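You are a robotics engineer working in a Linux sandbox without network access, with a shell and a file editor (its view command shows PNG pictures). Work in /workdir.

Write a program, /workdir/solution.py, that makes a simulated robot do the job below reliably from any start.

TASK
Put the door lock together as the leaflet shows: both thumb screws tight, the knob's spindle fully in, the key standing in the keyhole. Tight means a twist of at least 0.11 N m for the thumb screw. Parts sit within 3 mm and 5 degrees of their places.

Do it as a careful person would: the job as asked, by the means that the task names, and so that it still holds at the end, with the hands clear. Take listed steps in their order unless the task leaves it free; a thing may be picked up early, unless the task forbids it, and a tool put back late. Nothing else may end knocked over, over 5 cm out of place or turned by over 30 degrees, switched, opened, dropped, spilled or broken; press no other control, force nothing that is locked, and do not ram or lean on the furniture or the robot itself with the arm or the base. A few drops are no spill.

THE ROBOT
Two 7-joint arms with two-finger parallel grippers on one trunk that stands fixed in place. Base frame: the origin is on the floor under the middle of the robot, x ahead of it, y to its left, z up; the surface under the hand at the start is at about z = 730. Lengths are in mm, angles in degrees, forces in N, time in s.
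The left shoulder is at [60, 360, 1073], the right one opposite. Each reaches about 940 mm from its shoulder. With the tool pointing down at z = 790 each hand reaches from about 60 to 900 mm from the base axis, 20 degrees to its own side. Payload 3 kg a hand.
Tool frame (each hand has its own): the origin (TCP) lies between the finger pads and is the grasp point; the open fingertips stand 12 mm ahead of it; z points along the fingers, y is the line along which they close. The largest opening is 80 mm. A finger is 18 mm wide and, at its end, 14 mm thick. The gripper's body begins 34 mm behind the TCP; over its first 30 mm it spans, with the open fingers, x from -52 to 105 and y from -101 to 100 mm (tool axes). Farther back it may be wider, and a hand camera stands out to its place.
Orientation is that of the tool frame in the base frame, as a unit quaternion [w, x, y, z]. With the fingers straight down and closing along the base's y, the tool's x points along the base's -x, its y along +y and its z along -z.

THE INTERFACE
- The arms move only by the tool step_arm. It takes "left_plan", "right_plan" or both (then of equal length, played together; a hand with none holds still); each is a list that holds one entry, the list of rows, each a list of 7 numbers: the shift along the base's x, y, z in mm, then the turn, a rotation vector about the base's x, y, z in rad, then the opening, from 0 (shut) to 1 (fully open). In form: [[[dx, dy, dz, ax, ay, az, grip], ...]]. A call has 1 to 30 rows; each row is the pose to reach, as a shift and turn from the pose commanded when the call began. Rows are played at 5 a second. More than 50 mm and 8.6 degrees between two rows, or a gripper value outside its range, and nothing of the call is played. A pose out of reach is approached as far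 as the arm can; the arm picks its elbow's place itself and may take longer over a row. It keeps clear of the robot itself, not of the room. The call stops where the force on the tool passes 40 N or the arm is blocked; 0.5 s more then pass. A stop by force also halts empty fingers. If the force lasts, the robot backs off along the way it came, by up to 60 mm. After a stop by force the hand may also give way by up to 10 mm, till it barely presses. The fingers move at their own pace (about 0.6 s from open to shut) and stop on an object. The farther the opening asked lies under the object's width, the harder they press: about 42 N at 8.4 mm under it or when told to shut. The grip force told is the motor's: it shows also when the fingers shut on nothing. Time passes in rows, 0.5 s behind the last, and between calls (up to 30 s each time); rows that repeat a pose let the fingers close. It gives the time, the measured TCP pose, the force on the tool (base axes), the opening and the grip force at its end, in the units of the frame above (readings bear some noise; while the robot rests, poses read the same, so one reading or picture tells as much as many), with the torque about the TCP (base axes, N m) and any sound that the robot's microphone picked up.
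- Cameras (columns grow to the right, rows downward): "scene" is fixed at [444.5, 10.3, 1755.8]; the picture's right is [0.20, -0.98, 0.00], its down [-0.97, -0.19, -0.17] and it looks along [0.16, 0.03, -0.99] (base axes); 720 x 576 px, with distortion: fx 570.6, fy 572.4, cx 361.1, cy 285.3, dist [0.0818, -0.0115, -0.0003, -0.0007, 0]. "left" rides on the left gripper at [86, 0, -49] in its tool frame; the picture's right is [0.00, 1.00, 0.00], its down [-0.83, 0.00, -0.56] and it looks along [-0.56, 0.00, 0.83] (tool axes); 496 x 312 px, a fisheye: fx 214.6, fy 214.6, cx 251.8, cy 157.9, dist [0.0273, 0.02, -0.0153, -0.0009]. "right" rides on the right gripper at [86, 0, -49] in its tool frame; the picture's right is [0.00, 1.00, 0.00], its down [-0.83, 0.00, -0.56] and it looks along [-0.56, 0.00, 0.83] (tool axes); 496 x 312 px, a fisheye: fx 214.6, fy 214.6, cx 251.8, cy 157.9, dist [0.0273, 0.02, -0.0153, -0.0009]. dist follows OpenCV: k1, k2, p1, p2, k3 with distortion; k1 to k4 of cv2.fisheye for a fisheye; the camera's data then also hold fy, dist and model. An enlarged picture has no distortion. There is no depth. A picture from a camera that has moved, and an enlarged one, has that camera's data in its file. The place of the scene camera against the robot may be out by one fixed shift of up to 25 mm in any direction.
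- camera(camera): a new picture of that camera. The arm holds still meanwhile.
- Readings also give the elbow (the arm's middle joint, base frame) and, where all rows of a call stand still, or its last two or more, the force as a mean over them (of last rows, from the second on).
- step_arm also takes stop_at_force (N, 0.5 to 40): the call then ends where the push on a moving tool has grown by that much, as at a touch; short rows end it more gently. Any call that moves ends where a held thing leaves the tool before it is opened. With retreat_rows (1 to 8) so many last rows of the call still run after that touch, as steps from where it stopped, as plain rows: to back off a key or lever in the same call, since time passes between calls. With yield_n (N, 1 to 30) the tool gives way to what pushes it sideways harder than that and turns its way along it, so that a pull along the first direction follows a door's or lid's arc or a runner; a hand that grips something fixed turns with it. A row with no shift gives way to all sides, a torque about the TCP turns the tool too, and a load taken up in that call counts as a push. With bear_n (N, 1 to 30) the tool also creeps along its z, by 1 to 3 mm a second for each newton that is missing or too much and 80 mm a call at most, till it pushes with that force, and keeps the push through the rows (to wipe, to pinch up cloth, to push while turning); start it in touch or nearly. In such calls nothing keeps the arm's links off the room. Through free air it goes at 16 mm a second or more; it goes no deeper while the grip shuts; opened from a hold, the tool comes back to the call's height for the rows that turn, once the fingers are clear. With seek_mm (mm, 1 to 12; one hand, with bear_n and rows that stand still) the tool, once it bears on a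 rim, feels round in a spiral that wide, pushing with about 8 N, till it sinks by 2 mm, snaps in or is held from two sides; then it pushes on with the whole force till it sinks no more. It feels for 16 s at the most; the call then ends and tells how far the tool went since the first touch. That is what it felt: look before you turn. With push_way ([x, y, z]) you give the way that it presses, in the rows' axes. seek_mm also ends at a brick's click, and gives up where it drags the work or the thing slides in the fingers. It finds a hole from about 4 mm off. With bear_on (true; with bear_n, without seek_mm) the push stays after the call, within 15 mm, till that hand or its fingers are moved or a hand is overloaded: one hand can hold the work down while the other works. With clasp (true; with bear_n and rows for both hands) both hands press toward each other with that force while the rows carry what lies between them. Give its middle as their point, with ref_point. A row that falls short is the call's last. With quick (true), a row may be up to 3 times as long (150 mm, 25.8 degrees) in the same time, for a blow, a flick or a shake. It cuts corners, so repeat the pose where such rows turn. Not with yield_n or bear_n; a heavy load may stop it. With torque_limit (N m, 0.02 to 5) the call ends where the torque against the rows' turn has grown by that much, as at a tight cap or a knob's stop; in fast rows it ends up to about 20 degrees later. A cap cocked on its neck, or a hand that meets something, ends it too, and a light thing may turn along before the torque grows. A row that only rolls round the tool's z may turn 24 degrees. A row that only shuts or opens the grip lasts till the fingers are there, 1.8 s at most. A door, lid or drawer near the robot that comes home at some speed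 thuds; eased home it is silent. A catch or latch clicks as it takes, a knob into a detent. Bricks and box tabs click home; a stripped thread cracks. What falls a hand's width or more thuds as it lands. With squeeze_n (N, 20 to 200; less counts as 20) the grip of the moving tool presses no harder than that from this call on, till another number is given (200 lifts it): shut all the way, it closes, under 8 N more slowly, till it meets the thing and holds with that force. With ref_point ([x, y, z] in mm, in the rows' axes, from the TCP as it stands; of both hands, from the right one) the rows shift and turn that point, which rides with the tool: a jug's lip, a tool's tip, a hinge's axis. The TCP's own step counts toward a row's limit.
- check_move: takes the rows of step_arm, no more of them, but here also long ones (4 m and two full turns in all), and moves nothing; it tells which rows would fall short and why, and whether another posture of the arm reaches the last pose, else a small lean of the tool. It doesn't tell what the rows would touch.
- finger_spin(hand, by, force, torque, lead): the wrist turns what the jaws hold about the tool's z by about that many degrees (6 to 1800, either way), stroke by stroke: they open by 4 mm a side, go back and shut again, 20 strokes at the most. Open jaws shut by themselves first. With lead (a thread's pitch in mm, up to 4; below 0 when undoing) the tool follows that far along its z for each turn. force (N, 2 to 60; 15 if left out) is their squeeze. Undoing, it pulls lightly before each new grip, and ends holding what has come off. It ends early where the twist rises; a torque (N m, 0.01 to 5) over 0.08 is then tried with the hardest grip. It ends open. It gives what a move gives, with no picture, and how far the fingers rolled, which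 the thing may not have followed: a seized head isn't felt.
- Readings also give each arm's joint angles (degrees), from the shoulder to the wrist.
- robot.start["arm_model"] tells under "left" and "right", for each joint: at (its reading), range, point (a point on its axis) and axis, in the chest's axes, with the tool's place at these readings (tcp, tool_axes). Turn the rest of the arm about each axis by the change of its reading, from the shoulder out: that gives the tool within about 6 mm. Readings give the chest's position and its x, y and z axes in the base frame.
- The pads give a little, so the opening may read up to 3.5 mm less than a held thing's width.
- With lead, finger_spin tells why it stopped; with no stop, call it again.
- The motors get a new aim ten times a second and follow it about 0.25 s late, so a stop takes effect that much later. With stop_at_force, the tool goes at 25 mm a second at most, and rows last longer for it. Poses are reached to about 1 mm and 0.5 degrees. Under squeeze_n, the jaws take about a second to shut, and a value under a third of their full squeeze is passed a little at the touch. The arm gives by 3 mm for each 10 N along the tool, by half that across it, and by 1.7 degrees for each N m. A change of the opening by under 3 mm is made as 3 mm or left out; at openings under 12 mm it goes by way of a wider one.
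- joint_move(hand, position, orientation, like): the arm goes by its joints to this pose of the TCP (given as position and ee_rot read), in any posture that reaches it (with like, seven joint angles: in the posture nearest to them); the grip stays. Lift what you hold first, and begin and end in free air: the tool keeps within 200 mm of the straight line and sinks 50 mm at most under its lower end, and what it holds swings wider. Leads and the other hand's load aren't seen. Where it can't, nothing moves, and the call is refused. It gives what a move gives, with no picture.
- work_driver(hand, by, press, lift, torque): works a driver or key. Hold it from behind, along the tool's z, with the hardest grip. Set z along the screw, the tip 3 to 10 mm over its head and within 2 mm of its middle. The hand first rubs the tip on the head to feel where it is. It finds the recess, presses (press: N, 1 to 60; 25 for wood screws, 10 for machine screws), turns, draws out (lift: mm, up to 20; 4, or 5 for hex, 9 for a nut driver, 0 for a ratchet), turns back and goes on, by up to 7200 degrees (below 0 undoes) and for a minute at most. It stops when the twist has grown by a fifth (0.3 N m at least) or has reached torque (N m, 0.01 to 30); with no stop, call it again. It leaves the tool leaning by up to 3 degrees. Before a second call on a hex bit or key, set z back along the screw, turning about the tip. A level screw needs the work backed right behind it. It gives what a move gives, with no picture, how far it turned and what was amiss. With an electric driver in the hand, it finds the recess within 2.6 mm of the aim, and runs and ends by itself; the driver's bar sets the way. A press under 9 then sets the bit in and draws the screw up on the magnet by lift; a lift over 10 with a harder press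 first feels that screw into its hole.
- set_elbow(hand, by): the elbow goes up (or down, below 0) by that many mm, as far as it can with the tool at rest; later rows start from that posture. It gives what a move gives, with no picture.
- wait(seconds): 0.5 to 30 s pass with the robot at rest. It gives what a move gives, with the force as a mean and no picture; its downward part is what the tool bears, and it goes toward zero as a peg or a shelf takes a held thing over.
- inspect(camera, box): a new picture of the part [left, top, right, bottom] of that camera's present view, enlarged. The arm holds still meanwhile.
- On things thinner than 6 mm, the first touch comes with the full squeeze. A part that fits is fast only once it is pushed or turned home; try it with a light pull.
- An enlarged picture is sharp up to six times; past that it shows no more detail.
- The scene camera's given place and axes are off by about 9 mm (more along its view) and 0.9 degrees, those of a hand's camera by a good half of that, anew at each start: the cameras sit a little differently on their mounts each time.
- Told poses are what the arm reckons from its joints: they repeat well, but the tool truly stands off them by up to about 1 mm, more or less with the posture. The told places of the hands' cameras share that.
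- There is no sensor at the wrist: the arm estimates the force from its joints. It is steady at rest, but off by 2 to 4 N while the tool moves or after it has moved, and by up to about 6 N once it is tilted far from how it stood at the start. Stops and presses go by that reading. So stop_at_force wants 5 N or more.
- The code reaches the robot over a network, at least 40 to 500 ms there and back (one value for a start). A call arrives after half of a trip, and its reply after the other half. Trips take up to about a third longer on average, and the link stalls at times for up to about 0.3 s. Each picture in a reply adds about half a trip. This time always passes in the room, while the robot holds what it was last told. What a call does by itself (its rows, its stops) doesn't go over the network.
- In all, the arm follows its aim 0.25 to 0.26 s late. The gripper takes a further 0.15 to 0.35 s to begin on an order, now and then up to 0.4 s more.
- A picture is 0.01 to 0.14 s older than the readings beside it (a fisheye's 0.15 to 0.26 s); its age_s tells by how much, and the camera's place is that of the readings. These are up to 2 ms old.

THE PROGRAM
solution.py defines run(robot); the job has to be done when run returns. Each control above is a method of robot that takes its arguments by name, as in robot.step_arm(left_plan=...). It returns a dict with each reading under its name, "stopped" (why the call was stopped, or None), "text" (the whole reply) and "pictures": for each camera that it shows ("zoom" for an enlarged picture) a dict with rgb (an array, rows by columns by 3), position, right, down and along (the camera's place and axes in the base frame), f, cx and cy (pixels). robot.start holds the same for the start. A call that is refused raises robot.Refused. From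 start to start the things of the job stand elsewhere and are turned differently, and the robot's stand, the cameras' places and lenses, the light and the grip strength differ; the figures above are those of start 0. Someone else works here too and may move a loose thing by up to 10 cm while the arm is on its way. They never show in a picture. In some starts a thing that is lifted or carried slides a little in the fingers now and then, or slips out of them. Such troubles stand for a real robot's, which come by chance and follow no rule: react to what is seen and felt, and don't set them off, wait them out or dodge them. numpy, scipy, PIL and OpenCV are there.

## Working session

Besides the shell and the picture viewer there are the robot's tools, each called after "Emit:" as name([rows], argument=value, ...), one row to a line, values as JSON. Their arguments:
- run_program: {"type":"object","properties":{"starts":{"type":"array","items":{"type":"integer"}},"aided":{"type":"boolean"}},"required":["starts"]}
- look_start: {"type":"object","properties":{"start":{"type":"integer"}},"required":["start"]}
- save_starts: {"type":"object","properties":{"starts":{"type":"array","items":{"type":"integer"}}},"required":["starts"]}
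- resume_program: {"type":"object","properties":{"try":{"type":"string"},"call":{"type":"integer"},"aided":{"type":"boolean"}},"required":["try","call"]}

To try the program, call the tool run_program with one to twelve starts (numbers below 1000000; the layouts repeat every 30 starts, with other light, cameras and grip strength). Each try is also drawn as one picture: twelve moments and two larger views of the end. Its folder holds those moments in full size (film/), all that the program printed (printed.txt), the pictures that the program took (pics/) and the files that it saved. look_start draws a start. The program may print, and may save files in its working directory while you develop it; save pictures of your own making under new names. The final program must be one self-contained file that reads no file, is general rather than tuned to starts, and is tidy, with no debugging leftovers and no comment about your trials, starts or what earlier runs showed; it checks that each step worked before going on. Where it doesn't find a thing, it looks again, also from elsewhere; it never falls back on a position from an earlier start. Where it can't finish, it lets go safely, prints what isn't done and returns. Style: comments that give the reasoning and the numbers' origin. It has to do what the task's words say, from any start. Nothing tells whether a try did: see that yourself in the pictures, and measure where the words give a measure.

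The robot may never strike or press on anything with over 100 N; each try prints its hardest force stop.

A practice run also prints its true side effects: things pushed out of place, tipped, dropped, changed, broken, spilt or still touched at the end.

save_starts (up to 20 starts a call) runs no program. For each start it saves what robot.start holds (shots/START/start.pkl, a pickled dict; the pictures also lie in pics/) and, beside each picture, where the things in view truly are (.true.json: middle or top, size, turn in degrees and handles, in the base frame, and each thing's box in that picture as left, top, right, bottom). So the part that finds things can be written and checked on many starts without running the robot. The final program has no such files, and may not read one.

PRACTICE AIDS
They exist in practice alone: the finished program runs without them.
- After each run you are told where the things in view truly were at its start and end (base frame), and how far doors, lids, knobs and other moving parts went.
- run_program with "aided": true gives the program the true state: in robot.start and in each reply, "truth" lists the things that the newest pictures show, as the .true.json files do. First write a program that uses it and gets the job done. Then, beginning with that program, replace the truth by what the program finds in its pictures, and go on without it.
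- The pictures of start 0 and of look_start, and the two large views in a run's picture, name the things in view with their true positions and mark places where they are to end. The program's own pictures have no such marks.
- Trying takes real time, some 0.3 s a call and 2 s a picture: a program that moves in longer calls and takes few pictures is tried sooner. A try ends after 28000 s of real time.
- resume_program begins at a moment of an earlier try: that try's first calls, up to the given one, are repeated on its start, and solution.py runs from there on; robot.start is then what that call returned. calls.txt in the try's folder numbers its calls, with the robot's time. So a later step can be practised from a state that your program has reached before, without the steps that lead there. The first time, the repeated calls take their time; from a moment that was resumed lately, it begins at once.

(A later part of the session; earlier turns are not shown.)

```bash
cd /workdir && wc -l dev/p*.py && cat dev/all.sh && cat dev/p1_geom.py dev/p2_view.py
```

```text
   234 dev/p1_geom.py
   374 dev/p2_view.py
    85 dev/p3_models.py
   216 dev/p4_arm.py
   352 dev/p5_plan.py
   419 dev/p6_find.py
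   149 dev/p7_hands.py
   240 dev/p8_job.py
  2069 total
#!/bin/bash
cd /workdir; dev/mk.sh $(ls dev/p[1-9]_*.py) "$@"
import copy
import itertools
import math

import cv2
import numpy as np
from numpy.lib.stride_tricks import sliding_window_view
from scipy.ndimage import distance_transform_edt
from scipy.optimize import least_squares
from scipy.spatial import ConvexHull
from scipy.spatial.distance import cdist
from scipy.spatial.transform import Rotation

# ----------------------------------------------------------------------------
# Rigid poses: 4 x 4 matrices, lengths in mm, angles in degrees.
# ----------------------------------------------------------------------------


def pose(x=0.0, y=0.0, z=0.0, yaw=0.0, pitch=0.0, roll=0.0):
    T = np.eye(4)
    T[:3, :3] = Rotation.from_euler("ZYX", [yaw, pitch, roll], degrees=True).as_matrix()
    T[:3, 3] = x, y, z
    return T


def nudge(v):
    """The pose of a shift v[:3] and a rotation vector v[3:]."""
    T = np.eye(4)
    T[:3, :3] = cv2.Rodrigues(np.radians(np.asarray(v[3:], float)))[0]
    T[:3, 3] = v[:3]
    return T


def twist(T):
    """The inverse of nudge."""
    return np.r_[T[:3, 3], Rotation.from_matrix(T[:3, :3]).as_rotvec(degrees=True)]


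def inv(T):
    out = np.eye(4)
    out[:3, :3] = T[:3, :3].T
    out[:3, 3] = -T[:3, :3].T @ T[:3, 3]
    return out


def apply(T, points):
    return np.asarray(points, float) @ T[:3, :3].T + T[:3, 3]


def norm(v):
    return float(np.linalg.norm(v))


def wrap(angle, period=360.0):
    return (angle + period / 2) % period - period / 2


def yaw_of(T):
    return math.degrees(math.atan2(T[1, 0] - T[0, 1], T[0, 0] + T[1, 1]))


def gap(A, B, points):
    """How far the points of a thing move at most between poses A and B."""
    return float(np.linalg.norm(apply(A, points) - apply(B, points), axis=1).max())


def tilt_of(T):
    return math.degrees(math.acos(min(1.0, max(-1.0, T[2, 2]))))


# ----------------------------------------------------------------------------
# Solids with flat faces. A solid is a list of faces, a face a list of loops.
# ----------------------------------------------------------------------------


def circle(r, x=0.0, y=0.0, n=20):
    a = np.arange(n) * 2 * np.pi / n
    return np.c_[x + r * np.cos(a), y + r * np.sin(a)]


def rect(x0, x1, y0, y1):
    return np.array([[x0, y0], [x1, y0], [x1, y1], [x0, y1]], float)


def walls(rings):
    return [[np.array([a[i - 1], a[i], b[i], b[i - 1]])] for a, b in zip(rings, rings[1:]) for i in range(len(a))]


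def loft(levels, holes=()):
    """The solid through (outline, z) levels from below; holes are given the same way."""
    faces, bottom, top = [], [], []
    for k, stack in enumerate([levels, *holes]):
        rings = [np.c_[np.asarray(line, float), np.full(len(line), z)] for line, z in stack]
        counterclockwise = cv2.contourArea(np.float32(rings[0][:, :2]), True) > 0
        if counterclockwise != (k == 0):
            rings = [ring[::-1] for ring in rings]
        faces += walls(rings)
        bottom.append(rings[0][::-1])
        top.append(rings[-1])
    return faces + [bottom, top]


def prism(outline, z0, z1, *holes):
    return loft([(outline, z0), (outline, z1)], [[(h, z0), (h, z1)] for h in holes])


def box(x0, x1, y0, y1, z0, z1):
    return prism(rect(x0, x1, y0, y1), z0, z1)


def lathe(profile, x=0.0, y=0.0, bore=0.0, n=20):
    """The solid of revolution of (radius, z) points, with a bore of that radius."""
    hole = [[(circle(bore, x, y, n), profile[i][1]) for i in (0, -1)]] if bore else []
    return loft([(circle(r, x, y, n), z) for r, z in profile], hole)


def wire(path, r):
    """A round wire along a path that is nowhere upright."""
    path = np.array(path, float)
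    rings = []
    for point, run in zip(path, np.gradient(path, axis=0)):
        side = np.cross(run, [0, 0, 1])
        rings.append(point + circle(r, n=12) @ [side / norm(side), np.cross(run, side) / norm(run) / norm(side)])
    return walls(rings) + [[rings[0][::-1]], [rings[-1]]]


def placed(T, solid):
    return [[apply(T, loop) for loop in face] for face in solid]


class Shape:
    """Solids joined into one thing, sorted by their look: brass, grey (iron, steel, paper) or wood."""

    def __init__(self, brass=(), grey=(), wood=()):
        self.faces, sides, owner, normals, edges, pairs = [], [], [], [], [], []
        for look, solid in [(k, solid) for k, group in enumerate((brass, grey, wood)) for solid in group]:
            unpaired = {}
            for face in solid:
                number = len(normals)
                self.faces.append((face, look))
                area = np.cross(face[0], np.roll(face[0], -1, 0)).sum(0)
                normals.append(area / (norm(area) + 1e-12))
                for loop in face:
                    for a, b in zip(loop, np.roll(loop, -1, 0)):
                        sides.append((a, b))
                        owner.append(number)
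                        other = unpaired.pop((b.tobytes(), a.tobytes()), None)
                        if other is None:
                            unpaired[a.tobytes(), b.tobytes()] = number
                        else:
                            edges.append((a, b))
                            pairs.append((other, number))
        self.sides, self.owner = np.array(sides), np.array(owner)
        self.normals, self.edges, self.pairs = np.array(normals), np.array(edges), np.array(pairs)
        first = np.unique(self.owner, return_index=True)[1]
        self.offsets = (self.sides[first, 0] * self.normals).sum(1)
        # Facets of round faces meet at 30 degrees or less and draw no line.
        self.sharp = (self.normals[self.pairs[:, 0]] * self.normals[self.pairs[:, 1]]).sum(1) < 0.82
        self.points = np.unique(self.sides[:, 0].round(2), axis=0)
        self.middle = (self.points.min(0) + self.points.max(0)) / 2
        self.radius = float(np.linalg.norm(self.points - self.middle, axis=1).max())

    def relief(self, T, cell, border=8):
        """This shape at T from above: the first cell's number, and each cell's height and look (-1: none)."""
        ends = apply(T, self.points)[:, :2]
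        first = np.floor((ends.min(0) - border) / cell).astype(int)
        size = np.ceil((ends.max(0) + border) / cell).astype(int) - first + 1
        heights, looks = np.full(size[::-1], -1e3, np.float32), np.full(size[::-1], -1, np.int8)
        for (face, look), normal in zip(self.faces, self.normals @ T[:3, :3].T):
            if normal[2] > 0.02:
                loops = [apply(T, loop) for loop in face]
                cells = [loop[:, :2] / cell - first for loop in loops]
                low, high = np.floor(cells[0].min(0)).astype(int), np.ceil(cells[0].max(0)).astype(int) + 1
                mask = np.zeros((high - low)[::-1], np.uint8)
                cv2.fillPoly(mask, [np.int32(np.rint((c - low) * 16)) for c in cells], 1, shift=4)
                x, y = ((np.arange(low[k], high[k]) + first[k]) * cell for k in (0, 1))
                z = (normal @ loops[0][0] - normal[0] * x - normal[1] * y[:, None]) / normal[2]
                z = np.clip(z, loops[0][:, 2].min(), loops[0][:, 2].max())
                window = np.s_[low[1]:high[1], low[0]:high[0]]
                above = (mask > 0) & (z > heights[window])
                heights[window][above], looks[window][above] = z[above], look
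        return first, heights, looks

    def resting(self, up):
        """The pose in which this shape stands on z = 0 with that direction of its own pointing up."""
        T = nudge(np.r_[0, 0, 0, Rotation.align_vectors([[0, 0, 1]], [up])[0].as_rotvec(degrees=True)])
        return pose(z=-apply(T, self.points)[:, 2].min()) @ T

    def facing(self, eye):
        return self.normals @ eye > self.offsets

    def hides(self, eye, points):
        """Which of the points lie behind this shape, seen from eye (all in its own frame)."""
        hidden = np.zeros(len(points), bool)
        keep = self.facing(eye)[self.owner]
        if not len(points) or not keep.any():
            return hidden
        faces, first = np.unique(self.owner[keep], return_index=True)
        rays = points - eye
        # Crossing counts in a picture plane that is square to the line of sight.
        along = (self.middle - eye) / norm(self.middle - eye)
        right = np.cross(along, [0.36, 0.48, 0.8])
        axes = np.array([right, np.cross(along, right), along]).T
        ends, seen = (self.sides[keep] - eye) @ axes, rays @ axes
        ends = np.float32(ends[..., :2] / np.maximum(ends[..., 2:], 1.0))
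        near = np.flatnonzero(seen[:, 2] > 1.0)
        uv = np.float32(seen[near, :2] / seen[near, 2:])
        inside = ((uv > ends.min((0, 1))) & (uv < ends.max((0, 1)))).all(1)
        near, uv = near[inside], uv[inside]
        if not len(near):
            return hidden
        (u0, v0), (u1, v1), u, v = ends[:, 0].T, ends[:, 1].T, uv[:, :1], uv[:, 1:]
        crosses = ((v0 > v) != (v1 > v)) & (((u1 - u0) * (v - v0) > (u - u0) * (v1 - v0)) == (v1 > v0))
        covered = np.logical_xor.reduceat(crosses, first, axis=1)
        behind = points[near] @ self.normals[faces].T < self.offsets[faces] - 0.15
        hidden[near] = (covered & behind).any(1)
        return hidden

    def outline(self, eye, step):
        """Edge numbers and places along them, every step mm on the lines that eye would see."""
        front = self.facing(eye)[self.pairs]
        drawn = np.flatnonzero((front[:, 0] != front[:, 1]) | (self.sharp & front.any(1)))
        run = self.edges[drawn, 1] - self.edges[drawn, 0]
        sight = self.edges[drawn].mean(1) - eye
        length = np.linalg.norm(np.cross(run, sight), axis=1) / np.linalg.norm(sight, axis=1)
        total = np.cumsum(length)
        marks = np.arange(step / 2, total[-1], step)
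        k = np.searchsorted(total, marks)
        return drawn[k], np.clip(1 - (total[k] - marks) / length[k], 0.02, 0.98)

    def at(self, edge, t):
        """Points and directions for what outline gave."""
        run = self.edges[edge, 1] - self.edges[edge, 0]
        return self.edges[edge, 0] + run * t[:, None], run / np.linalg.norm(run, axis=1, keepdims=True)
# ----------------------------------------------------------------------------
# Seeing. The parts are shiny and mirror the table, so their colour says
# little; they are found and measured by laying their edges on the pictures'.
# ----------------------------------------------------------------------------

# The hand camera in the tool frame, from the robot's data sheet.
MOUNT = np.eye(4)
MOUNT[:3, :3] = Rotation.from_matrix([[0, -0.8268, -0.5625], [1, 0, 0], [0, -0.5625, 0.8268]]).as_matrix()
MOUNT[:3, 3] = 86, 0, -48.7
BINS = 8  # edge directions that are told apart when searching


def edge_maps(tone, level):
    """Per edge direction, how much each pixel looks like such an edge (0 to 1); level is a half-sure slope."""
    gx, gy = (cv2.Sobel(tone, cv2.CV_32F, *order, scale=1 / 8) for order in ((1, 0), (0, 1)))
    add = np.ones((1, 3), np.float32)
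    xx, yy, xy = (cv2.transform(product, add) for product in (gx * gx, gy * gy, gx * gy))
    angles = np.arange(BINS) * 2 * np.pi / BINS
    scale = 1 / (xx + yy + level ** 2)
    c, s = (xx - yy) * scale, 2 * xy * scale
    return np.array([np.maximum(math.cos(a) * c + math.sin(a) * s, 0) for a in angles])


def tolerant(maps, radius):
    """Edge maps that forgive a miss by radius pixels, but still like a hit best."""
    disc = cv2.getStructuringElement(cv2.MORPH_ELLIPSE, (2 * radius + 1,) * 2)
    return np.array([cv2.blur(cv2.dilate(m, disc), (radius | 1,) * 2) for m in maps])


def colour(tone):
    """Red over blue and red over green, which do not change with the brightness, and blue itself."""
    logs = np.log(np.maximum(np.exp(tone) - 17, 1))
    return np.dstack([logs[..., :1] - logs[..., :0:-1], logs[..., 2]])


def direction_bin(normal):
    return np.rint(np.arctan2(normal[..., 1], normal[..., 0]) * BINS / np.pi).astype(int) % BINS


class View:
    """An enlarged (pinhole) picture of a hand camera."""

    def __init__(self, picture, arm):
        self.rgb, self.f, self.arm = picture["rgb"], picture["f"], arm
        self.centre = np.array([picture["cx"], picture["cy"]], float)
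        self.told = np.eye(4)
        axes = np.array([picture["right"], picture["down"], picture["along"]], float).T
        self.told[:3, :3] = Rotation.from_matrix(axes).as_matrix()
        self.told[:3, 3] = picture["position"]
        self.tool = self.told @ inv(MOUNT)
        self.blockers = []  # (shape, pose) of the fingers and of what they held
        # Logarithms make an edge on black iron count like one on bright brass.
        self.tone = cv2.GaussianBlur(np.log(np.float32(self.rgb) + 25), (0, 0), 0.7)
        self.maps = {}

    @property
    def camera(self):
        return self.told @ self.arm.mounting

    def pixels(self, points):
        """Where points of the camera's frame show."""
        return self.f * points[..., :2] / np.maximum(points[..., 2:], 1.0) + self.centre

    def shows(self, uv, margin=4):
        return ((uv > margin) & (uv < np.array(self.rgb.shape[1::-1]) - 1 - margin)).all(-1)

    def lines(self, T, points, directions):
        """Camera coordinates, pixels and picture normals of edge points of a thing at T."""
        seen = inv(self.camera) @ T
        local = apply(seen, points)
        uv = self.pixels(local)
        run = self.pixels(local + 0.1 * directions @ seen[:3, :3].T) - uv
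        run /= np.linalg.norm(run, axis=1, keepdims=True) + 1e-9
        return local, uv, np.c_[-run[:, 1], run[:, 0]]

    def samples(self, shape, T, others=(), spacing=4.0):
        """Points and directions, some pixels apart, on those edges of shape at T that show here."""
        camera = self.camera
        middle = apply(inv(camera) @ T, shape.middle)
        step = spacing * max(middle[2], 40.0) / self.f
        points, directions = shape.at(*shape.outline((inv(T) @ camera)[:3, 3], step))
        world = apply(T, points)
        local = apply(inv(camera), world)
        keep = np.flatnonzero(self.shows(self.pixels(local)) & (local[:, 2] > 10))
        for other, where in [(shape, T), *others, *self.blockers]:
            if other is not shape or where is T:
                back = inv(where)
                keep = keep[~other.hides(apply(back, camera[:3, 3]), apply(back, world[keep]))]
        return points[keep], directions[keep]

    def nearest_edges(self, uv, normal, reach):
        """The picture's edge next to each sample: its offset in pixels, and how sure it is."""
        offsets = np.arange(-reach - 2, reach + 3, dtype=np.float32)
        run = np.c_[normal[:, 1], -normal[:, 0]]
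        profile = 0
        for side in (-1.5, 0, 1.5):
            grid = np.float32((uv + side * run)[:, None] + offsets[None, :, None] * normal[:, None])
< truncated lines 344-378 >
...w."""

    def __init__(self, T, support, information, count):
        self.T, self.support, self.information, self.count = T, float(support), information, count
        # For comparing unlike poses: a quarter of any outline finds some edge by chance.
        self.evidence = (self.support - 0.25) * math.sqrt(count)


def refine(shape, T, views, spread, frame, start=np.zeros(6), others=(), reaches=(1.6, 1.0, 0.6, 0.45)):
    """Least squares on the edges. The pose is T moved by a twist in frame, whose standard
    deviations beforehand are spread; each round looks for edges within its reach (mm)."""
    local, v = inv(frame) @ T, np.array(start, float)
    prior = np.diag(1 / np.square(spread))
    samples = [view.samples(shape, frame @ nudge(v) @ local, others) for view in views]
    used = [(view, s) for view, s in zip(views, samples) if len(s[0]) >= 12]
    count = sum(len(s[0]) for _, s in used)
    information, support = np.zeros((6, 6)), 0.0
    for reach in reaches:
        T = frame @ nudge(v) @ local
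        information, pull, support = np.zeros((6, 6)), np.zeros(6), 0.0
        for view, (points, directions) in used:
            seen, uv, normal = view.lines(T, points, directions)
            pixel = seen[:, 2] / view.f  # mm per pixel
            span = int(np.clip(round(reach / pixel.mean()), 2, 24))
            offset, sure = view.nearest_edges(uv, normal, span)
            across = np.c_[normal, -(normal * seen[:, :2]).sum(1) / seen[:, 2]]
            across = across @ (inv(view.camera) @ frame)[:3, :3]
            J = np.c_[across, np.radians(np.cross(apply(inv(frame) @ T, points) - v[:3], across))]
            # However many samples a picture gives, the shapes are good to about 0.05 mm only.
            variance = (0.05 ** 2 + (0.1 * pixel.mean()) ** 2) * max(len(points), 100)
            weight = sure / (1 + (offset / max(0.7, 0.3 * span)) ** 2) ** 2 / variance
            information += J.T @ (J * weight[:, None])
            pull += J.T @ (weight * offset * pixel)
            support += (sure * np.exp(-(offset / np.maximum(0.4 / pixel, 1.0)) ** 2)).sum() / count
        v += np.linalg.solve(information + prior, pull - prior @ v)
    return Fit(frame @ nudge(v) @ local, support, information, count)


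def likely_twists(shape, T, views, spread, frame, others, count):
    """The twists within two spreads that lay the edges best, by a random search that narrows down."""
    local = inv(frame) @ T
    tables = []
    for view in views:
        points, directions = view.samples(shape, T, others, 6.0)
        if len(points) >= 8:
            pick = np.unique(np.linspace(0, len(points) - 1, max(60, 240 // len(views))).astype(int))
            seen, _, normal = view.lines(T, points[pick], directions[pick])
            tables.append((view, np.float32(apply(local, points[pick])), direction_bin(normal), seen[:, 2].mean()))
    if not tables:
        return [np.zeros(6)]
    rng = np.random.default_rng(1)
    twists = np.r_[np.zeros((1, 6)), rng.uniform(-2, 2, (1500, 6)) * spread]
    arm = np.r_[np.ones(3), np.full(3, np.radians(np.linalg.norm(apply(local, shape.points), axis=1).max()))]
    slack = max(0.3 * (spread * arm).max(), 0.6)
    for scatter in (0.35, 0.2, 0.1, 0):
        turns = Rotation.from_rotvec(twists[:, 3:], degrees=True).as_matrix()
        score = 0
        for view, points, bins, depth in tables:
            seen = inv(view.camera) @ frame
            moved = np.float32(seen[:3, :3] @ turns) @ points.T + np.float32(apply(seen, twists[:, :3]))[..., None]
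            uv = moved[:, :2] * np.float32(view.f / 2) / np.maximum(moved[:, 2:], 1) + np.float32(view.centre / 2)[:, None]
            uv = np.clip(uv, 0, 247).astype(np.int32)
            score = score + view.response(slack * view.f / depth)[bins, uv[:, 1], uv[:, 0]].sum(1, dtype=float)
        twists = twists[np.argsort(-score * (1 - 0.004 * np.square(twists / spread).sum(1)))[:40]]
        if scatter:
            twists = np.r_[twists, np.repeat(twists, 14, 0) + rng.normal(0, scatter, (560, 6)) * spread]
            slack = max(0.6 * slack, 0.5)
    chosen = []
    for v in twists:
        if all(np.abs((v - other) * arm).max() > 1.5 for other in chosen):
            chosen.append(v)
    return chosen[:count]


def measure(shape, T, views, spread, others=(), frame=None, tries=2):
    """The pose near T that the views support best. spread tells how far off T may be
    (mm along and degrees about the axes of frame: level, through the thing's middle, if left out)."""
    frame = pose(*apply(T, shape.middle)) if frame is None else frame
    spread = np.array(spread, float)
    starts = likely_twists(shape, T, views, spread, frame, others, tries)
    return max((refine(shape, T, views, spread, frame, v, others) for v in starts), key=lambda fit: fit.support)


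def best_yaw(shape, T, views, others=(), period=360):
    """A round thing's edges fit at any yaw, so all of them are tried for the rest of it."""
    spread = np.array([0.3, 0.3, 0.3, 0.3, 0.3, 4])
    return max((refine(shape, T @ pose(yaw=yaw), views, spread, T, others=others) for yaw in range(0, period, 10)),
               key=lambda fit: fit.support)


def any_poses(shape, views, near, floor, others, count):
    """Rough poses, all different, for a thing that lies anyhow over the floor, its middle within 24 mm of near."""
    cell = max(1.4, shape.radius / 20)
    places = np.mgrid[-24:24:cell, -24:24:cell, 1:56:1.3 * cell].reshape(3, -1).T + [*near[:2], floor]
    centre = places.mean(0)
    # So many random turns that the next one moves the thing's rim by about two cells.
    turns = Rotation.random(200 * math.ceil((shape.radius / cell) ** 3 / 40 + 20), random_state=1)
    matrices = np.float32(turns.as_matrix())
    # What shows of the shape from 300 sides: 48 points with their edges' directions, and the length of it all.
    sides, patterns, lengths = matrices[:300, 2], [], []
    for eye in shape.middle + 200 * sides:
        points, directions = shape.at(*shape.outline(eye, cell / 2))
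        shown = np.c_[points - shape.middle, directions][~shape.hides(eye, points)]
        patterns.append(shown[np.linspace(0, len(shown) - 1, 48).astype(int)].reshape(96, 3))
        lengths.append(len(shown))
    patterns, weights, tables = np.float32(patterns), np.sqrt(np.float32(lengths)), []
    for view in views:
        back = inv(view.camera)
        middle = apply(back, centre)
        scale = cell * view.f / middle[2]  # pixels to a cell
        shifts = np.rint((view.pixels(apply(back, places)) - view.pixels(middle)) / scale).astype(int)
        span, rim = np.abs(shifts).max(), int(1.5 * shape.radius / cell)
        maps = view.unexplained(others, view.pixels(middle), scale, span + rim)
        tables.append((view, back, middle, scale, rim, sliding_window_view(maps, (2 * span + 1,) * 2, (1, 2)), shifts + span))
    best, where = [], []
    for chunk in matrices.reshape(-1, 200, 3, 3):
        score = 0
        for view, back, middle, scale, rim, windows, shifts in tables:
            side = (((view.camera[:3, 3] - centre) @ chunk) @ sides.T).argmax(1)
            seen = patterns[side] @ (back[:3, :3] @ chunk).transpose(0, 2, 1)
            uv = view.pixels(middle + seen[:, ::2])
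            bins = direction_bin((view.pixels(middle + seen[:, ::2] + 0.1 * seen[:, 1::2]) - uv) @ [[0, 1], [-1, 0]])
            u, v = np.clip(np.rint((uv - view.pixels(middle)) / scale) + rim, 0, 2 * rim).astype(int).transpose(2, 0, 1)
            # Bare wood scores about 20 of 100 a point, and a long outline that fits says more than a short one.
            hits = (windows[bins, v, u].sum(1, np.int16) - 20 * 48) * weights[side, None, None]
            score = score + hits.transpose(1, 2, 0).copy()[shifts[:, 1], shifts[:, 0]]
        best += list(score.max(0))
        where += list(places[score.argmax(0)])
    best, where, found = np.array(best), np.array(where), []
    for _ in range(count):
        k = best.argmax()
        alike = (matrices[:, :, 2] @ matrices[k, :, 2] > 0.96) & (np.linalg.norm(where - where[k], axis=1) < 8)
        best[alike] = -np.inf
        found.append(nudge(np.r_[where[k], turns[k].as_rotvec(degrees=True)]) @ pose(*-shape.middle))
    return found


class Chart:
    """Views from above, laid over each other at any height, to search an area for a shape."""

    CELL = 2  # mm

    def __init__(self, views, table, area):
        self.views, self.table, self.levels = views, table, {}
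        self.origin = np.array([area[0], area[2]], float)
        self.size = np.array([area[1] - area[0], area[3] - area[2]], int) // self.CELL
        self.allowed = np.ones(self.size[::-1], bool)

    def rectified(self, view, height):
        """(first cell, tone at 1 mm a pixel, mask) of the level plane at that height."""
        camera = view.camera
        corners = (np.array([[0, 0], [495, 0], [0, 495], [495, 495]]) - view.centre) / view.f
        rays = np.c_[corners, np.ones(4)] @ camera[:3, :3].T
        ground = camera[:2, 3] + rays[:, :2] * (camera[2, 3] - self.table - height) / np.maximum(-rays[:, 2:], 0.1)
        first, last = (np.clip((ends - self.origin) // self.CELL, 0, self.size).astype(int)
                       for ends in (ground.min(0), ground.max(0)))
        if (last - first).min() < 4:
            return None
        seen = inv(camera) @ pose(*(self.origin + first * self.CELL), self.table + height)
        H = np.array([[view.f, 0, view.centre[0]], [0, view.f, view.centre[1]], [0, 0, 1]]) @ seen[:3, [0, 1, 3]]
        size, flags = tuple((last - first) * self.CELL), cv2.INTER_LINEAR | cv2.WARP_INVERSE_MAP
        mask = np.pad(np.ones((488, 488), np.float32), 4)
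        for shape, where in view.blockers:
            outline = view.pixels(apply(inv(camera) @ where, shape.points))
            cv2.fillConvexPoly(mask, cv2.convexHull(np.int32(np.clip(outline, -5000, 5000))), 0)
        mask = cv2.warpPerspective(cv2.erode(mask, np.ones((5, 5))), H, size, flags=flags)
        return first, cv2.warpPerspective(view.tone, H, size, flags=flags, borderMode=cv2.BORDER_REPLICATE), mask

    def level(self, height, slack=1):
        """Maps of that height, averaged over the views so that only what lies there agrees:
        edges by direction, then how much each cell looks like brass, grey, wood and paper."""
        if (height, slack) not in self.levels:
            total = np.zeros((BINS + 4, *self.size[::-1]), np.float32)
            seen = np.zeros(self.size[::-1], np.float32)
            for view in self.views:
                found = self.rectified(view, height)
                if found:
                    (i, j), tone, mask = found
                    # With more or less sheen, wood changes a third as much in red over green as in red over blue.
                    # Brass is yellower than that, the floor redder. Paper is grey, and no darker in blue than wood.
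                    warm, red, blue = np.moveaxis(colour(tone) - view.arm.wood, -1, 0)
                    grey, yellow = np.clip(-warm / 0.2 - 0.7, 0, 1), warm / 3 - red
                    brass = np.clip(yellow / 0.05 - 0.7, 0, 1) * (1 - grey)
                    looks = np.array([brass, grey, (1 - brass - grey) * (yellow > -0.06), grey * (blue > -0.2)])
                    maps = np.r_[tolerant(edge_maps(tone, 0.1), slack), looks][:, ::self.CELL, ::self.CELL]
                    mask = mask[::self.CELL, ::self.CELL]
                    total[:, j:j + mask.shape[0], i:i + mask.shape[1]] += maps * mask
                    seen[j:j + mask.shape[0], i:i + mask.shape[1]] += mask
            total /= np.maximum(seen, 0.5)
            # A place with edges of every direction speaks less for any one of them.
            total[:BINS] = np.maximum(total[:BINS] - 0.3 * np.roll(total[:BINS], BINS // 2, 0), 0)
            self.levels[height, slack] = np.int8(127 * total)
        return self.levels[height, slack]

    @staticmethod
    def template(shape, lying):
        """Points, and for each its edge's direction or its look, of shape as seen from above:
        on its edges, on its faces, and just outside it (where its look should end)."""
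        def some(rows, count):
            rows = rows[rows[:, 2] < rows[:, 2].min() + 90]
            return rows[np.linspace(0, len(rows) - 1, count).astype(int)]

        eye = apply(inv(lying), [0.3, 0.2, 3000])
        points, directions = shape.at(*shape.outline(eye, 1.0))
        edges = np.c_[apply(lying, points), directions @ lying[:3, :3].T][~shape.hides(eye, points)]
        first, heights, looks = shape.relief(lying, 1.0)
        distance, nearest = distance_transform_edt(looks < 0, return_indices=True)
        y, x = np.indices(looks.shape)
        cells = np.stack([x + first[0], y + first[1], heights[tuple(nearest)], looks[tuple(nearest)]], -1)
        order = np.random.default_rng(1).permutation
        faces = np.vstack([order(cells[looks == k])[:200] for k in np.unique(looks[looks >= 0])])
        return some(edges, 72), some(faces, 36), some(order(cells[(distance > 3.5) & (distance < 7)]), 36)

    def candidates(self, shape, rest, count, slack=1, turns=(0, 360)):
        """(score, pose) of the places where shape, lying as rest says, matches best."""
        lying = pose(*-apply(rest, shape.middle)[:2]) @ rest
        edges, faces, around = self.template(shape, lying)
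        wooden = faces[0, 3] == 2  # wood on wood: there is no change of look around it
        points = np.r_[edges[:, :3], faces[:, :3], around[:0 if wooden else None, :3]]
        levels = [self.level(2 + 4 * int(z // 4), slack) for z in np.maximum(points[:, 2], 0)]
        looks = BINS + np.r_[faces[:, 3], around[:, 3]].astype(int)
        w, h = self.size
        best, yaws = np.zeros((h, w), np.int16), np.zeros((h, w), np.float32)
        step = math.degrees((1.5 + slack) / np.linalg.norm(points[:, :2], axis=1).max())
        for yaw in np.arange(*turns, min(step, 10)):
            cells = np.rint(apply(pose(yaw=yaw), points)[:, :2] / self.CELL).astype(int).tolist()
            kinds = np.r_[direction_bin(apply(pose(yaw=yaw + 90), edges[:, 3:])), looks]
            total = np.zeros((h, w), np.int16)
            for n, (maps, k, (i, j)) in enumerate(zip(levels, kinds, cells)):
                shifted = maps[k, max(0, j):h + j, max(0, i):w + i]
                total[max(0, -j):h - j, max(0, -i):w - i] += shifted if n < len(edges) + len(faces) else -shifted
            yaws[total > best] = yaw
            np.maximum(best, total, out=best)
        best *= self.allowed
        found = []
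        for _ in range(count):
            j, i = np.unravel_index(best.argmax(), best.shape)
            x, y = self.origin + self.CELL * np.array([i, j])
            found.append((best[j, i] / 127 / (len(edges) + len(faces)), pose(x, y, self.table, yaws[j, i]) @ lying))
            cv2.circle(best, (int(i), int(j)), 4 + int(shape.radius / 12), 0, -1)
        return found
```

```bash
cd /workdir && cat dev/p3_models.py dev/p4_arm.py
```

```text
# ----------------------------------------------------------------------------
# The lock's parts, as measured in close pictures (to about 0.1 mm). Each has
# its origin on its underside and its axes along the case's when it is in place.
# ----------------------------------------------------------------------------

FLOOR, RIM = 2.7, 20.5  # top of the case's floor and of its walls
PIVOT, SPRING_PIN, HUB, KEYHOLE = (-18, -13), (12, 12), (-36.05, 15.05), (8, -33)
BOSSES = (60.1, 10.55), (-60.1, -37.05)
GUIDE_PINS = (-8, 16.6), (-15, 34.5), (-15, 47.7), (-33.5, 31.6), (-58.7, 41.1)


def stadium(r, x, y0, y1):
    a = np.linspace(0, np.pi, 9)
    return np.r_[np.c_[x + r * np.cos(a), y1 + r * np.sin(a)], np.c_[x - r * np.cos(a), y0 - r * np.sin(a)]]


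def keyhole(x, y):
    a = np.linspace(-2.55, 2.55, 13)
    return np.r_[np.c_[x - 3.8 * np.sin(a), y + 3.8 * np.cos(a)], [(x - 2.1, y - 13.2), (x + 2.1, y - 13.2)]]


CASE = Shape(grey=[
    prism([(76, -55), (76, -27.7), (73.2, -27.7), (73.2, -52.2), (-73.2, -52.2), (-73.2, 52.2), (73.2, 52.2),
           (73.2, 45.8), (76, 45.8), (76, 55), (-76, 55), (-76, -55)], 0, RIM),
    box(73.2, 76, 1.7, 22.4, 0, RIM), box(-74, 76, -53, 53, 0, FLOOR),
    *(lathe([(5.5, FLOOR), (5.5, 20.35)], *at, bore=2.5) for at in BOSSES),
    *(lathe([(2.6, FLOOR), (2.6, 21.25), (1.6, 24.25)], *at, n=14) for at in (PIVOT, SPRING_PIN)),
    *(lathe([(2, FLOOR), (2, 10.8), (1, 13.8)], *at, n=14) for at in GUIDE_PINS),
    lathe([(11.8, FLOOR), (11.8, 6.15)], *HUB, bore=9.55, n=24),
    lathe([(5.35, FLOOR), (5.35, 5.75)], *KEYHOLE, bore=3.7)])

DEAD_BOLT = Shape(
    brass=[box(22.2, 60, -13.7, 13.7, 0, 14.8), box(38, 44.1, -18, -13.7, 0, 11.9)],
    grey=[prism(rect(-58, 22.2, -10, 10), 0, 2.85, rect(-49.4, -32, -3.3, 3.3)),
          lathe([(2.4, 2.85), (2.4, 11.55), (1.4, 14.55)], n=14)])

LEVER = Shape(brass=[prism(
    [(-6.9, 5.9), (30.3, 10.9), (60, 10.9), (60, -10.9), (36, -10.9), (24, -4.9), (12.2, -7.4), (-6.9, -4.9)],
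    0, 2.85, circle(3.2, n=16),
    [(42.5, -3.35), (50.5, -3.35), (50.5, -6.6), (55.25, -6.6), (55.25, 6.6), (50.5, 6.6), (50.5, 3.35), (42.5, 3.35)])])

LATCH_BOLT = Shape(
    brass=[placed(pose(roll=90), prism([(0, 0), (36.2, 0), (36.2, 2.3), (25.1, 14.4), (0, 14.4)], -11, 11)),
           box(14.9, 19.8, -14.9, -11, 0, 11.5)],
    grey=[prism([(-108, 10.9), (-108, -6.7), (-101.3, -6.7), (-101.3, 3.3), (0, 3.3), (0, 10.9)], 0, 8.6)])

FOLLOWER = Shape(brass=[
    prism(circle(8.9, n=24), 0, 16.7, rect(-4.67, 4.67, -4.67, 4.67)),
    placed(pose(yaw=23.2), prism(np.r_[stadium(2.5, 0, 0, 18.3)[:9], [(-2.5, 7.9), (2.5, 7.9)]], 4.25, 10))])

SPRING = Shape(grey=[
    wire([(5.1 * math.cos(a), 5.1 * math.sin(a), 1.7 + 0.393 * a) for a in np.linspace(0, 10 * math.pi, 66)], 1.1),
    wire([(-1.9, -5.3, 2.05), (-24.05, 0.7, 2.05)], 0.87), wire([(5.6, 3.03, 3.1), (37.8, 16.14, 3.1)], 0.87)])

COVER = Shape(
    brass=[prism(rect(-73, 73, -51.9, 51.9), 3, 3.05, rect(-72.25, 72.25, -51.15, 51.15)),
           lathe([(16.1, 3), (16.1, 3.7), (13, 5.27), (12.6, 5.3), (12.6, 11.4), (11.6, 13.8)], *HUB, bore=6.4, n=24),
           prism(stadium(7.5, 8, -43, -32.1), 3, 3.25, keyhole(*KEYHOLE))],
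    grey=[prism(rect(-75.8, 75.8, -54.8, 54.8), 0, 3, *(circle(3.25, *at, 14) for at in (PIVOT, SPRING_PIN)),
                *(circle(3, *at, 14) for at in BOSSES))])

SCREW = Shape(brass=[lathe([(1.5, 0), (2.25, 1), (2.25, 9)], n=14), lathe([(5.6, 9), (8.05, 11), (8.05, 18.55), (7.07, 20)])])

SQUARE = np.array([(4, -3.2), (4, 3.2), (3.2, 4), (-3.2, 4), (-4, 3.2), (-4, -3.2), (-3.2, -4), (3.2, -4)])
SPINDLE = Shape(grey=[loft([(0.8 * SQUARE, 0), (SQUARE, 0.8), (SQUARE, 27.8)])])
KNOB = Shape(
    brass=[lathe([(11, 27.9), (11, 30.9), (8.9, 32.9), (8.9, 41.9), (18.3, 46.4), (22.7, 53.4), (23, 58.5),
                  (21, 64.8), (15, 70.4), (7, 73), (2, 73.6)], n=24)],
    grey=[loft([(0.8 * SQUARE, 0), (SQUARE, 0.8), (SQUARE, 27.9)])])

KEY = Shape(grey=[
    lathe([(2.3, 0), (2.97, 0.7), (2.97, 41.4), (4.7, 43.4), (2.97, 45.45), (2.97, 50.5)], n=14),
    box(-1.36, 1.36, -11.95, -2.5, 5.5, 15.25),
    placed(pose(z=62.3, pitch=90), prism(circle(13.25), -2, 2, circle(8.2)))])

# What else stands on the table.
LEVER_HOLDER = Shape(wood=[box(-85, 85, -45, 45, 0, 8), *(box(x - 4, x + 4, -33, 30, 8, 20) for x in (-55, 0, 55))])
COVER_HOLDER = Shape(wood=[box(-60, 60, -40, 40, 0, 6), *(box(x - 4, x + 4, -35, 35, 6, 18) for x in (-45, 45))])
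SCREW_HOLDER = Shape(wood=[prism(rect(-100, 100, -30, 30), 0, 36, circle(6.5, 75), keyhole(15, 0))])
# Kept free about the case: the palm swings 105 mm around each screw that it turns.
WORKPLACE = Shape(grey=[lathe([(112, 0), (112, 9)], *at) for at in (*BOSSES, (0, 0))])
SOMETHING = Shape(grey=[lathe([(45, 0), (45, 25)])])  # felt, but not seen
LEAFLET = Shape(grey=[placed(pose(roll=90), prism([(0, 0), (193, 0), (96, 265)], -210, 210))])


# ----------------------------------------------------------------------------
# The arms.
# ----------------------------------------------------------------------------

DOWN = pose(pitch=180)  # fingers down, the camera on the robot's side
OPEN, TIP = 80.0, 12.0  # the widest opening; how far the fingertips stand ahead of the TCP
# The finger at +y as its own camera sees it, from the pad's face: pad, tip and shank.
FINGER = [loft([(rect(-8.85, 8.85, 0, 9.5), -5.05), (rect(-7.9, 7.9, 0, 9.75), 10.95)]),
          loft([(rect(-8.85, 8.85, 9.5, 14.45), -5.05), (rect(-7.9, 7.9, 9.75, 14.65), 10.95)]),
          loft([(rect(-10.8, 10.8, 17.2, 25.1), -22.1), (rect(-8.35, 8.35, 7.05, 15.85), -5.05)])]
# What a finger hides, with a millimetre to spare.
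FINGER_SHADE = Shape(grey=[loft([(rect(-12, 12, 10, 27), -40), (rect(-12, 12, 10, 27), -22),
                                 (rect(-10, 10, 4, 17), -6.2)]), box(-9.7, 9.7, -0.3, 15.5, -6.2, 11.8)])
PALM_SOLID = box(-15, 15, -100, 100, -45, -34.1)
PALM = Shape(grey=[PALM_SOLID])


def cloud(spacing, *levels):
    """Points throughout the solid through these (x0, x1, y0, y1, z) levels."""
    points = []
    for a, b in zip(levels, levels[1:]):
        for x0, x1, y0, y1, z in np.linspace(a, b, int(abs(a[4] - b[4]) / spacing / 2) + 2):
            x, y = np.meshgrid(*(np.linspace(lo, hi, int((hi - lo) / spacing) + 2) for lo, hi in ((x0, x1), (y0, y1))))
            points.append(np.c_[x.ravel(), y.ravel(), np.full(x.size, z)])
    return np.vstack(points)


# For keeping clear of things: a finger, and the palm, plug, camera and wrist behind it.
FINGER_POINTS = cloud(2.4, (-9, 9, 0, 14.6, TIP), (-9, 9, 0, 15.9, -5), (-11, 11, 12, 26, -22))
HAND_POINTS = np.vstack([cloud(9, (-16, 16, -104, 104, -34), (-32, 32, -104, 104, -70), (-32, 32, -104, 104, -100)),
                         cloud(9, (-54, -30, -22, 22, -42), (-54, -30, -22, 22, -88)),
                         cloud(9, (73, 116, -18, 18, -47), (30, 116, -18, 18, -88)),
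                         cloud(18, (-50, 50, -50, 50, -100), (-70, 70, -70, 70, -170), (-70, 70, -70, 70, -260))])


class Trouble(Exception):
    """A step did not go as planned."""


class Stuck(Exception):
    """The job cannot go on."""


def hand_at(point, heading, lean=0.0):
    """Fingers down at that point, turned to heading; a lean about the closing line lifts the camera's side."""
    return pose(*point, heading, 180 + lean)


def raised(T, by):
    return pose(z=by) @ T


def finger_poses(width):
    return pose(y=width / 2), pose(yaw=180) @ pose(y=width / 2)


def finger_points(width):
    return np.vstack([apply(T, FINGER_POINTS) for T in finger_poses(width)])


def lean_and_heading(T):
    """A tool's orientation as a turn about the vertical followed by the shortest tilt (a rotation vector)."""
    axis = np.cross([0, 0, -1], T[:3, 2])
    tilt = axis / (norm(axis) + 1e-12) * (180 - tilt_of(T))
    return tilt, yaw_of(nudge(np.r_[0, 0, 0, -tilt]) @ T @ DOWN)


class Arm:
    def __init__(self, robot, name):
        self.robot, self.name, self.side = robot, name, 1 if name == "left" else -1
        self.lens = robot.start["pictures"][name]
        model = robot.start["arm_model"][name]
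        self.shoulder = np.add(robot.start["chest position"], model["point"][0])
        self.roll_middle = -self.side * abs(np.mean(model["range"][6]))
        self.mounting = np.eye(4)  # the camera's true place against the told one
        self.wood = None  # the table's colour in this camera
        self.bias = np.zeros(3)  # from the told TCP to the one that the pictures tell, which is steadier
        self.opening = OPEN  # as asked; width is what the fingers read
        self.load, self.hold = None, None  # the thing in the fingers, and its pose in the tool frame
        self.gripped = 0.0  # the width at which they took it
        self.read(robot.start)

    def read(self, reply):
        w, x, y, z = reply[self.name + "_ee_rot"]
        self.T = pose(*(reply[self.name + "_position"] + self.bias))
        self.T[:3, :3] = Rotation.from_quat([x, y, z, w]).as_matrix()
        self.width = reply[self.name + "_grip_width"]
        self.force = np.array(reply[self.name + "_contact_force"], float)
        self.reply = reply
        if self.load:
            self.load.T = self.T @ self.hold

    def call(self, control, **arguments):
        try:
            self.read(getattr(self.robot, control)(**arguments))
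        except self.robot.Refused as refusal:
            raise Trouble(f"the robot refused a move ({refusal})") from None

    def grab(self, thing, hold):
        self.load, self.hold, self.gripped = thing, hold, self.width

    def holds(self):
        """Empty fingers go on to shut."""
        return self.load is not None and self.width > max(0.15, self.gripped - 6)

    def roll(self, T):
        """How far from the middle of its range the last joint stands for that pose."""
        azimuth = math.degrees(math.atan2(*(T[:3, 3] - self.shoulder)[1::-1]))
        return wrap(lean_and_heading(T)[1] - azimuth - self.roll_middle), azimuth

    def spare(self, T):
        """By how many mm or degrees the pose is within reach. By the arm's model, the wrist lies
        207 mm behind the TCP and 88 mm beside the tool's axis, at most 719 mm from the shoulder."""
        offset = T[:3, 3] - 207 * T[:3, 2] - self.shoulder
        along = offset @ T[:3, 2]
        return min(719 - math.hypot(norm(offset - along * T[:3, 2]) - 88, along), 156 - abs(self.roll(T)[0]))

    def within_reach(self, T):
        """T, drawn toward the shoulder by up to 60 mm if it lies too far out."""
        inward = (self.shoulder - T[:3, 3])[:2]
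        options = (pose(*by * inward / norm(inward)) @ T for by in range(0, 61, 2))
        return next((option for option in options if self.spare(option) > 0), T)

    def outline(self):
        """Points of the hand and of its load, in the tool frame."""
        points = [HAND_POINTS, finger_points(self.width)[::3], finger_points(max(self.width, self.opening))[::3]]
        return np.vstack(points + ([apply(self.hold, self.load.kind.skin)] if self.load else []))

    def between(self, A, B, step=45.0):
        """Poses from A (left out) to B, at most step mm apart, turning the way that the last joint can."""
        (tilt_a, heading), (tilt_b, _) = lean_and_heading(A), lean_and_heading(B)
        turn = sum(self.roll(B)) - sum(self.roll(A))
        # A row may turn 8.6 degrees for its 50 mm; the first and last rows are halves, to ease in and out.
        length = max(norm(B[:3, 3] - A[:3, 3]), 5.6 * (abs(turn) + norm(tilt_b - tilt_a)))
        count = max(1, math.ceil(length / step))
        shares = np.r_[np.arange(0.5, count) / count, 1] if count > 1 else [1]
        return [nudge(np.r_[A[:3, 3] + s * (B[:3, 3] - A[:3, 3]), tilt_a + s * (tilt_b - tilt_a)])
                @ hand_at((0, 0, 0), heading + s * turn) for s in shares]

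    def play(self, poses, **options):
        """Runs through the poses; tells why it stopped early, if it did."""
        origin, poses = self.T, list(poses)
        while poses:
            rows = []
            while poses and len(rows) < 30 and not (rows and norm(rows[-1][3:6]) > 2.8):
                last = poses.pop(0)
                turn = Rotation.from_matrix(last[:3, :3] @ origin[:3, :3].T).as_rotvec()
                rows.append([float(v) for v in (*(last[:3, 3] - origin[:3, 3]), *turn, self.opening / OPEN)])
            self.call("step_arm", **{self.name + "_plan": [rows]}, **options)
            if self.reply["stopped"]:
                return self.reply["stopped"]
            origin = last
        return None

    def line(self, *goals, step=45.0):
        """Poses straight from goal to goal, with a row of rest at each, so that no corner is cut."""
        poses, start = [], self.T
        for goal in goals:
            if gap(start, goal, FINGER_POINTS[::50]) > 0.3:
                poses += self.between(start, goal, step) + [goal]
                start = goal
        return poses

    def go(self, *goals, step=45.0, **options):
        return self.play(self.line(*goals, step=step), **options)

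    def follow(self, poses):
        """As play, where nothing should be in the way."""
        stopped = self.play(poses)
        if stopped or (poses and gap(self.T, poses[-1], FINGER_POINTS) > 4):
            raise Trouble(f"the {self.name} hand did not get where it was sent ({stopped})")

    def reach(self, *goals, step=45.0):
        self.follow(self.line(*goals, step=step))

    def open_to(self, width):
        self.opening = min(width, OPEN)
        self.play([self.T] * 2)

    def window(self, middle, half):
        """An enlarged picture, given by its middle and half its width on the plane 1 ahead of the camera."""
        along = np.linspace(-0.8, 0.8, 5)
        sides = np.array([np.c_[np.full(5, end), along][:, ::order] for end in (-1, 1) for order in (1, -1)])
        rays = middle + half * sides
        radius = np.linalg.norm(rays, axis=2, keepdims=True) + 1e-9
        angle, lens = np.arctan(radius), self.lens
        bent = angle * (1 + sum(k * angle ** (2 * n + 2) for n, k in enumerate(lens["dist"])))
        uv = np.clip(rays / radius * bent * [lens["f"], lens["fy"]] + [lens["cx"], lens["cy"]], 0, lens["rgb"].shape[1::-1])
        # The fisheye bends the square's sides; the box to ask for is the one that lies inside them.
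        box = [uv[0, :, 0].max(), uv[1, :, 1].max(), uv[2, :, 0].min(), uv[3, :, 1].min()]
        view = View(self.robot.inspect(camera=self.name, box=[int(round(v)) for v in box])["pictures"]["zoom"], self)
        self.bias += 0.3 * (view.tool[:3, 3] - self.T[:3, 3])
        self.T = view.tool
        view.blockers = [(PALM, self.T), *((FINGER_SHADE, self.T @ T) for T in finger_poses(self.width))]
        if self.load:
            self.load.T = self.T @ self.hold
        return view

    def look(self, points, widest=0.46):
        """Enlarged pictures of these points of the room: as many as it takes to keep them fine.
        Under a half width of 0.19 a picture gets no sharper."""
        local = apply(inv(self.T @ MOUNT @ self.mounting), points)
        rays = np.clip(local[:, :2] / np.maximum(local[:, 2:], 10), (-1.5, -0.85), (1.5, 0.85))
        low, size = rays.min(0) - 0.03, np.ptp(rays, axis=0) + 0.06
        counts = np.ceil(size / (2 * widest))
        tiles, shares = np.unique((rays - low) // (size / counts), axis=0, return_counts=True)
        return [self.window(np.clip(low + (tile + 0.5) * size / counts, (-1.2, -0.7), (1.2, 0.7)), max(*size / counts / 2, 0.19))
                for tile in tiles[shares > 0.04 * len(rays)]]

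    def own_view(self, view):
        """The view with the tool frame for its room."""
        own = copy.copy(view)
        own.told, own.blockers = MOUNT, [(shape, inv(view.tool) @ T) for shape, T in view.blockers]
        return own
```

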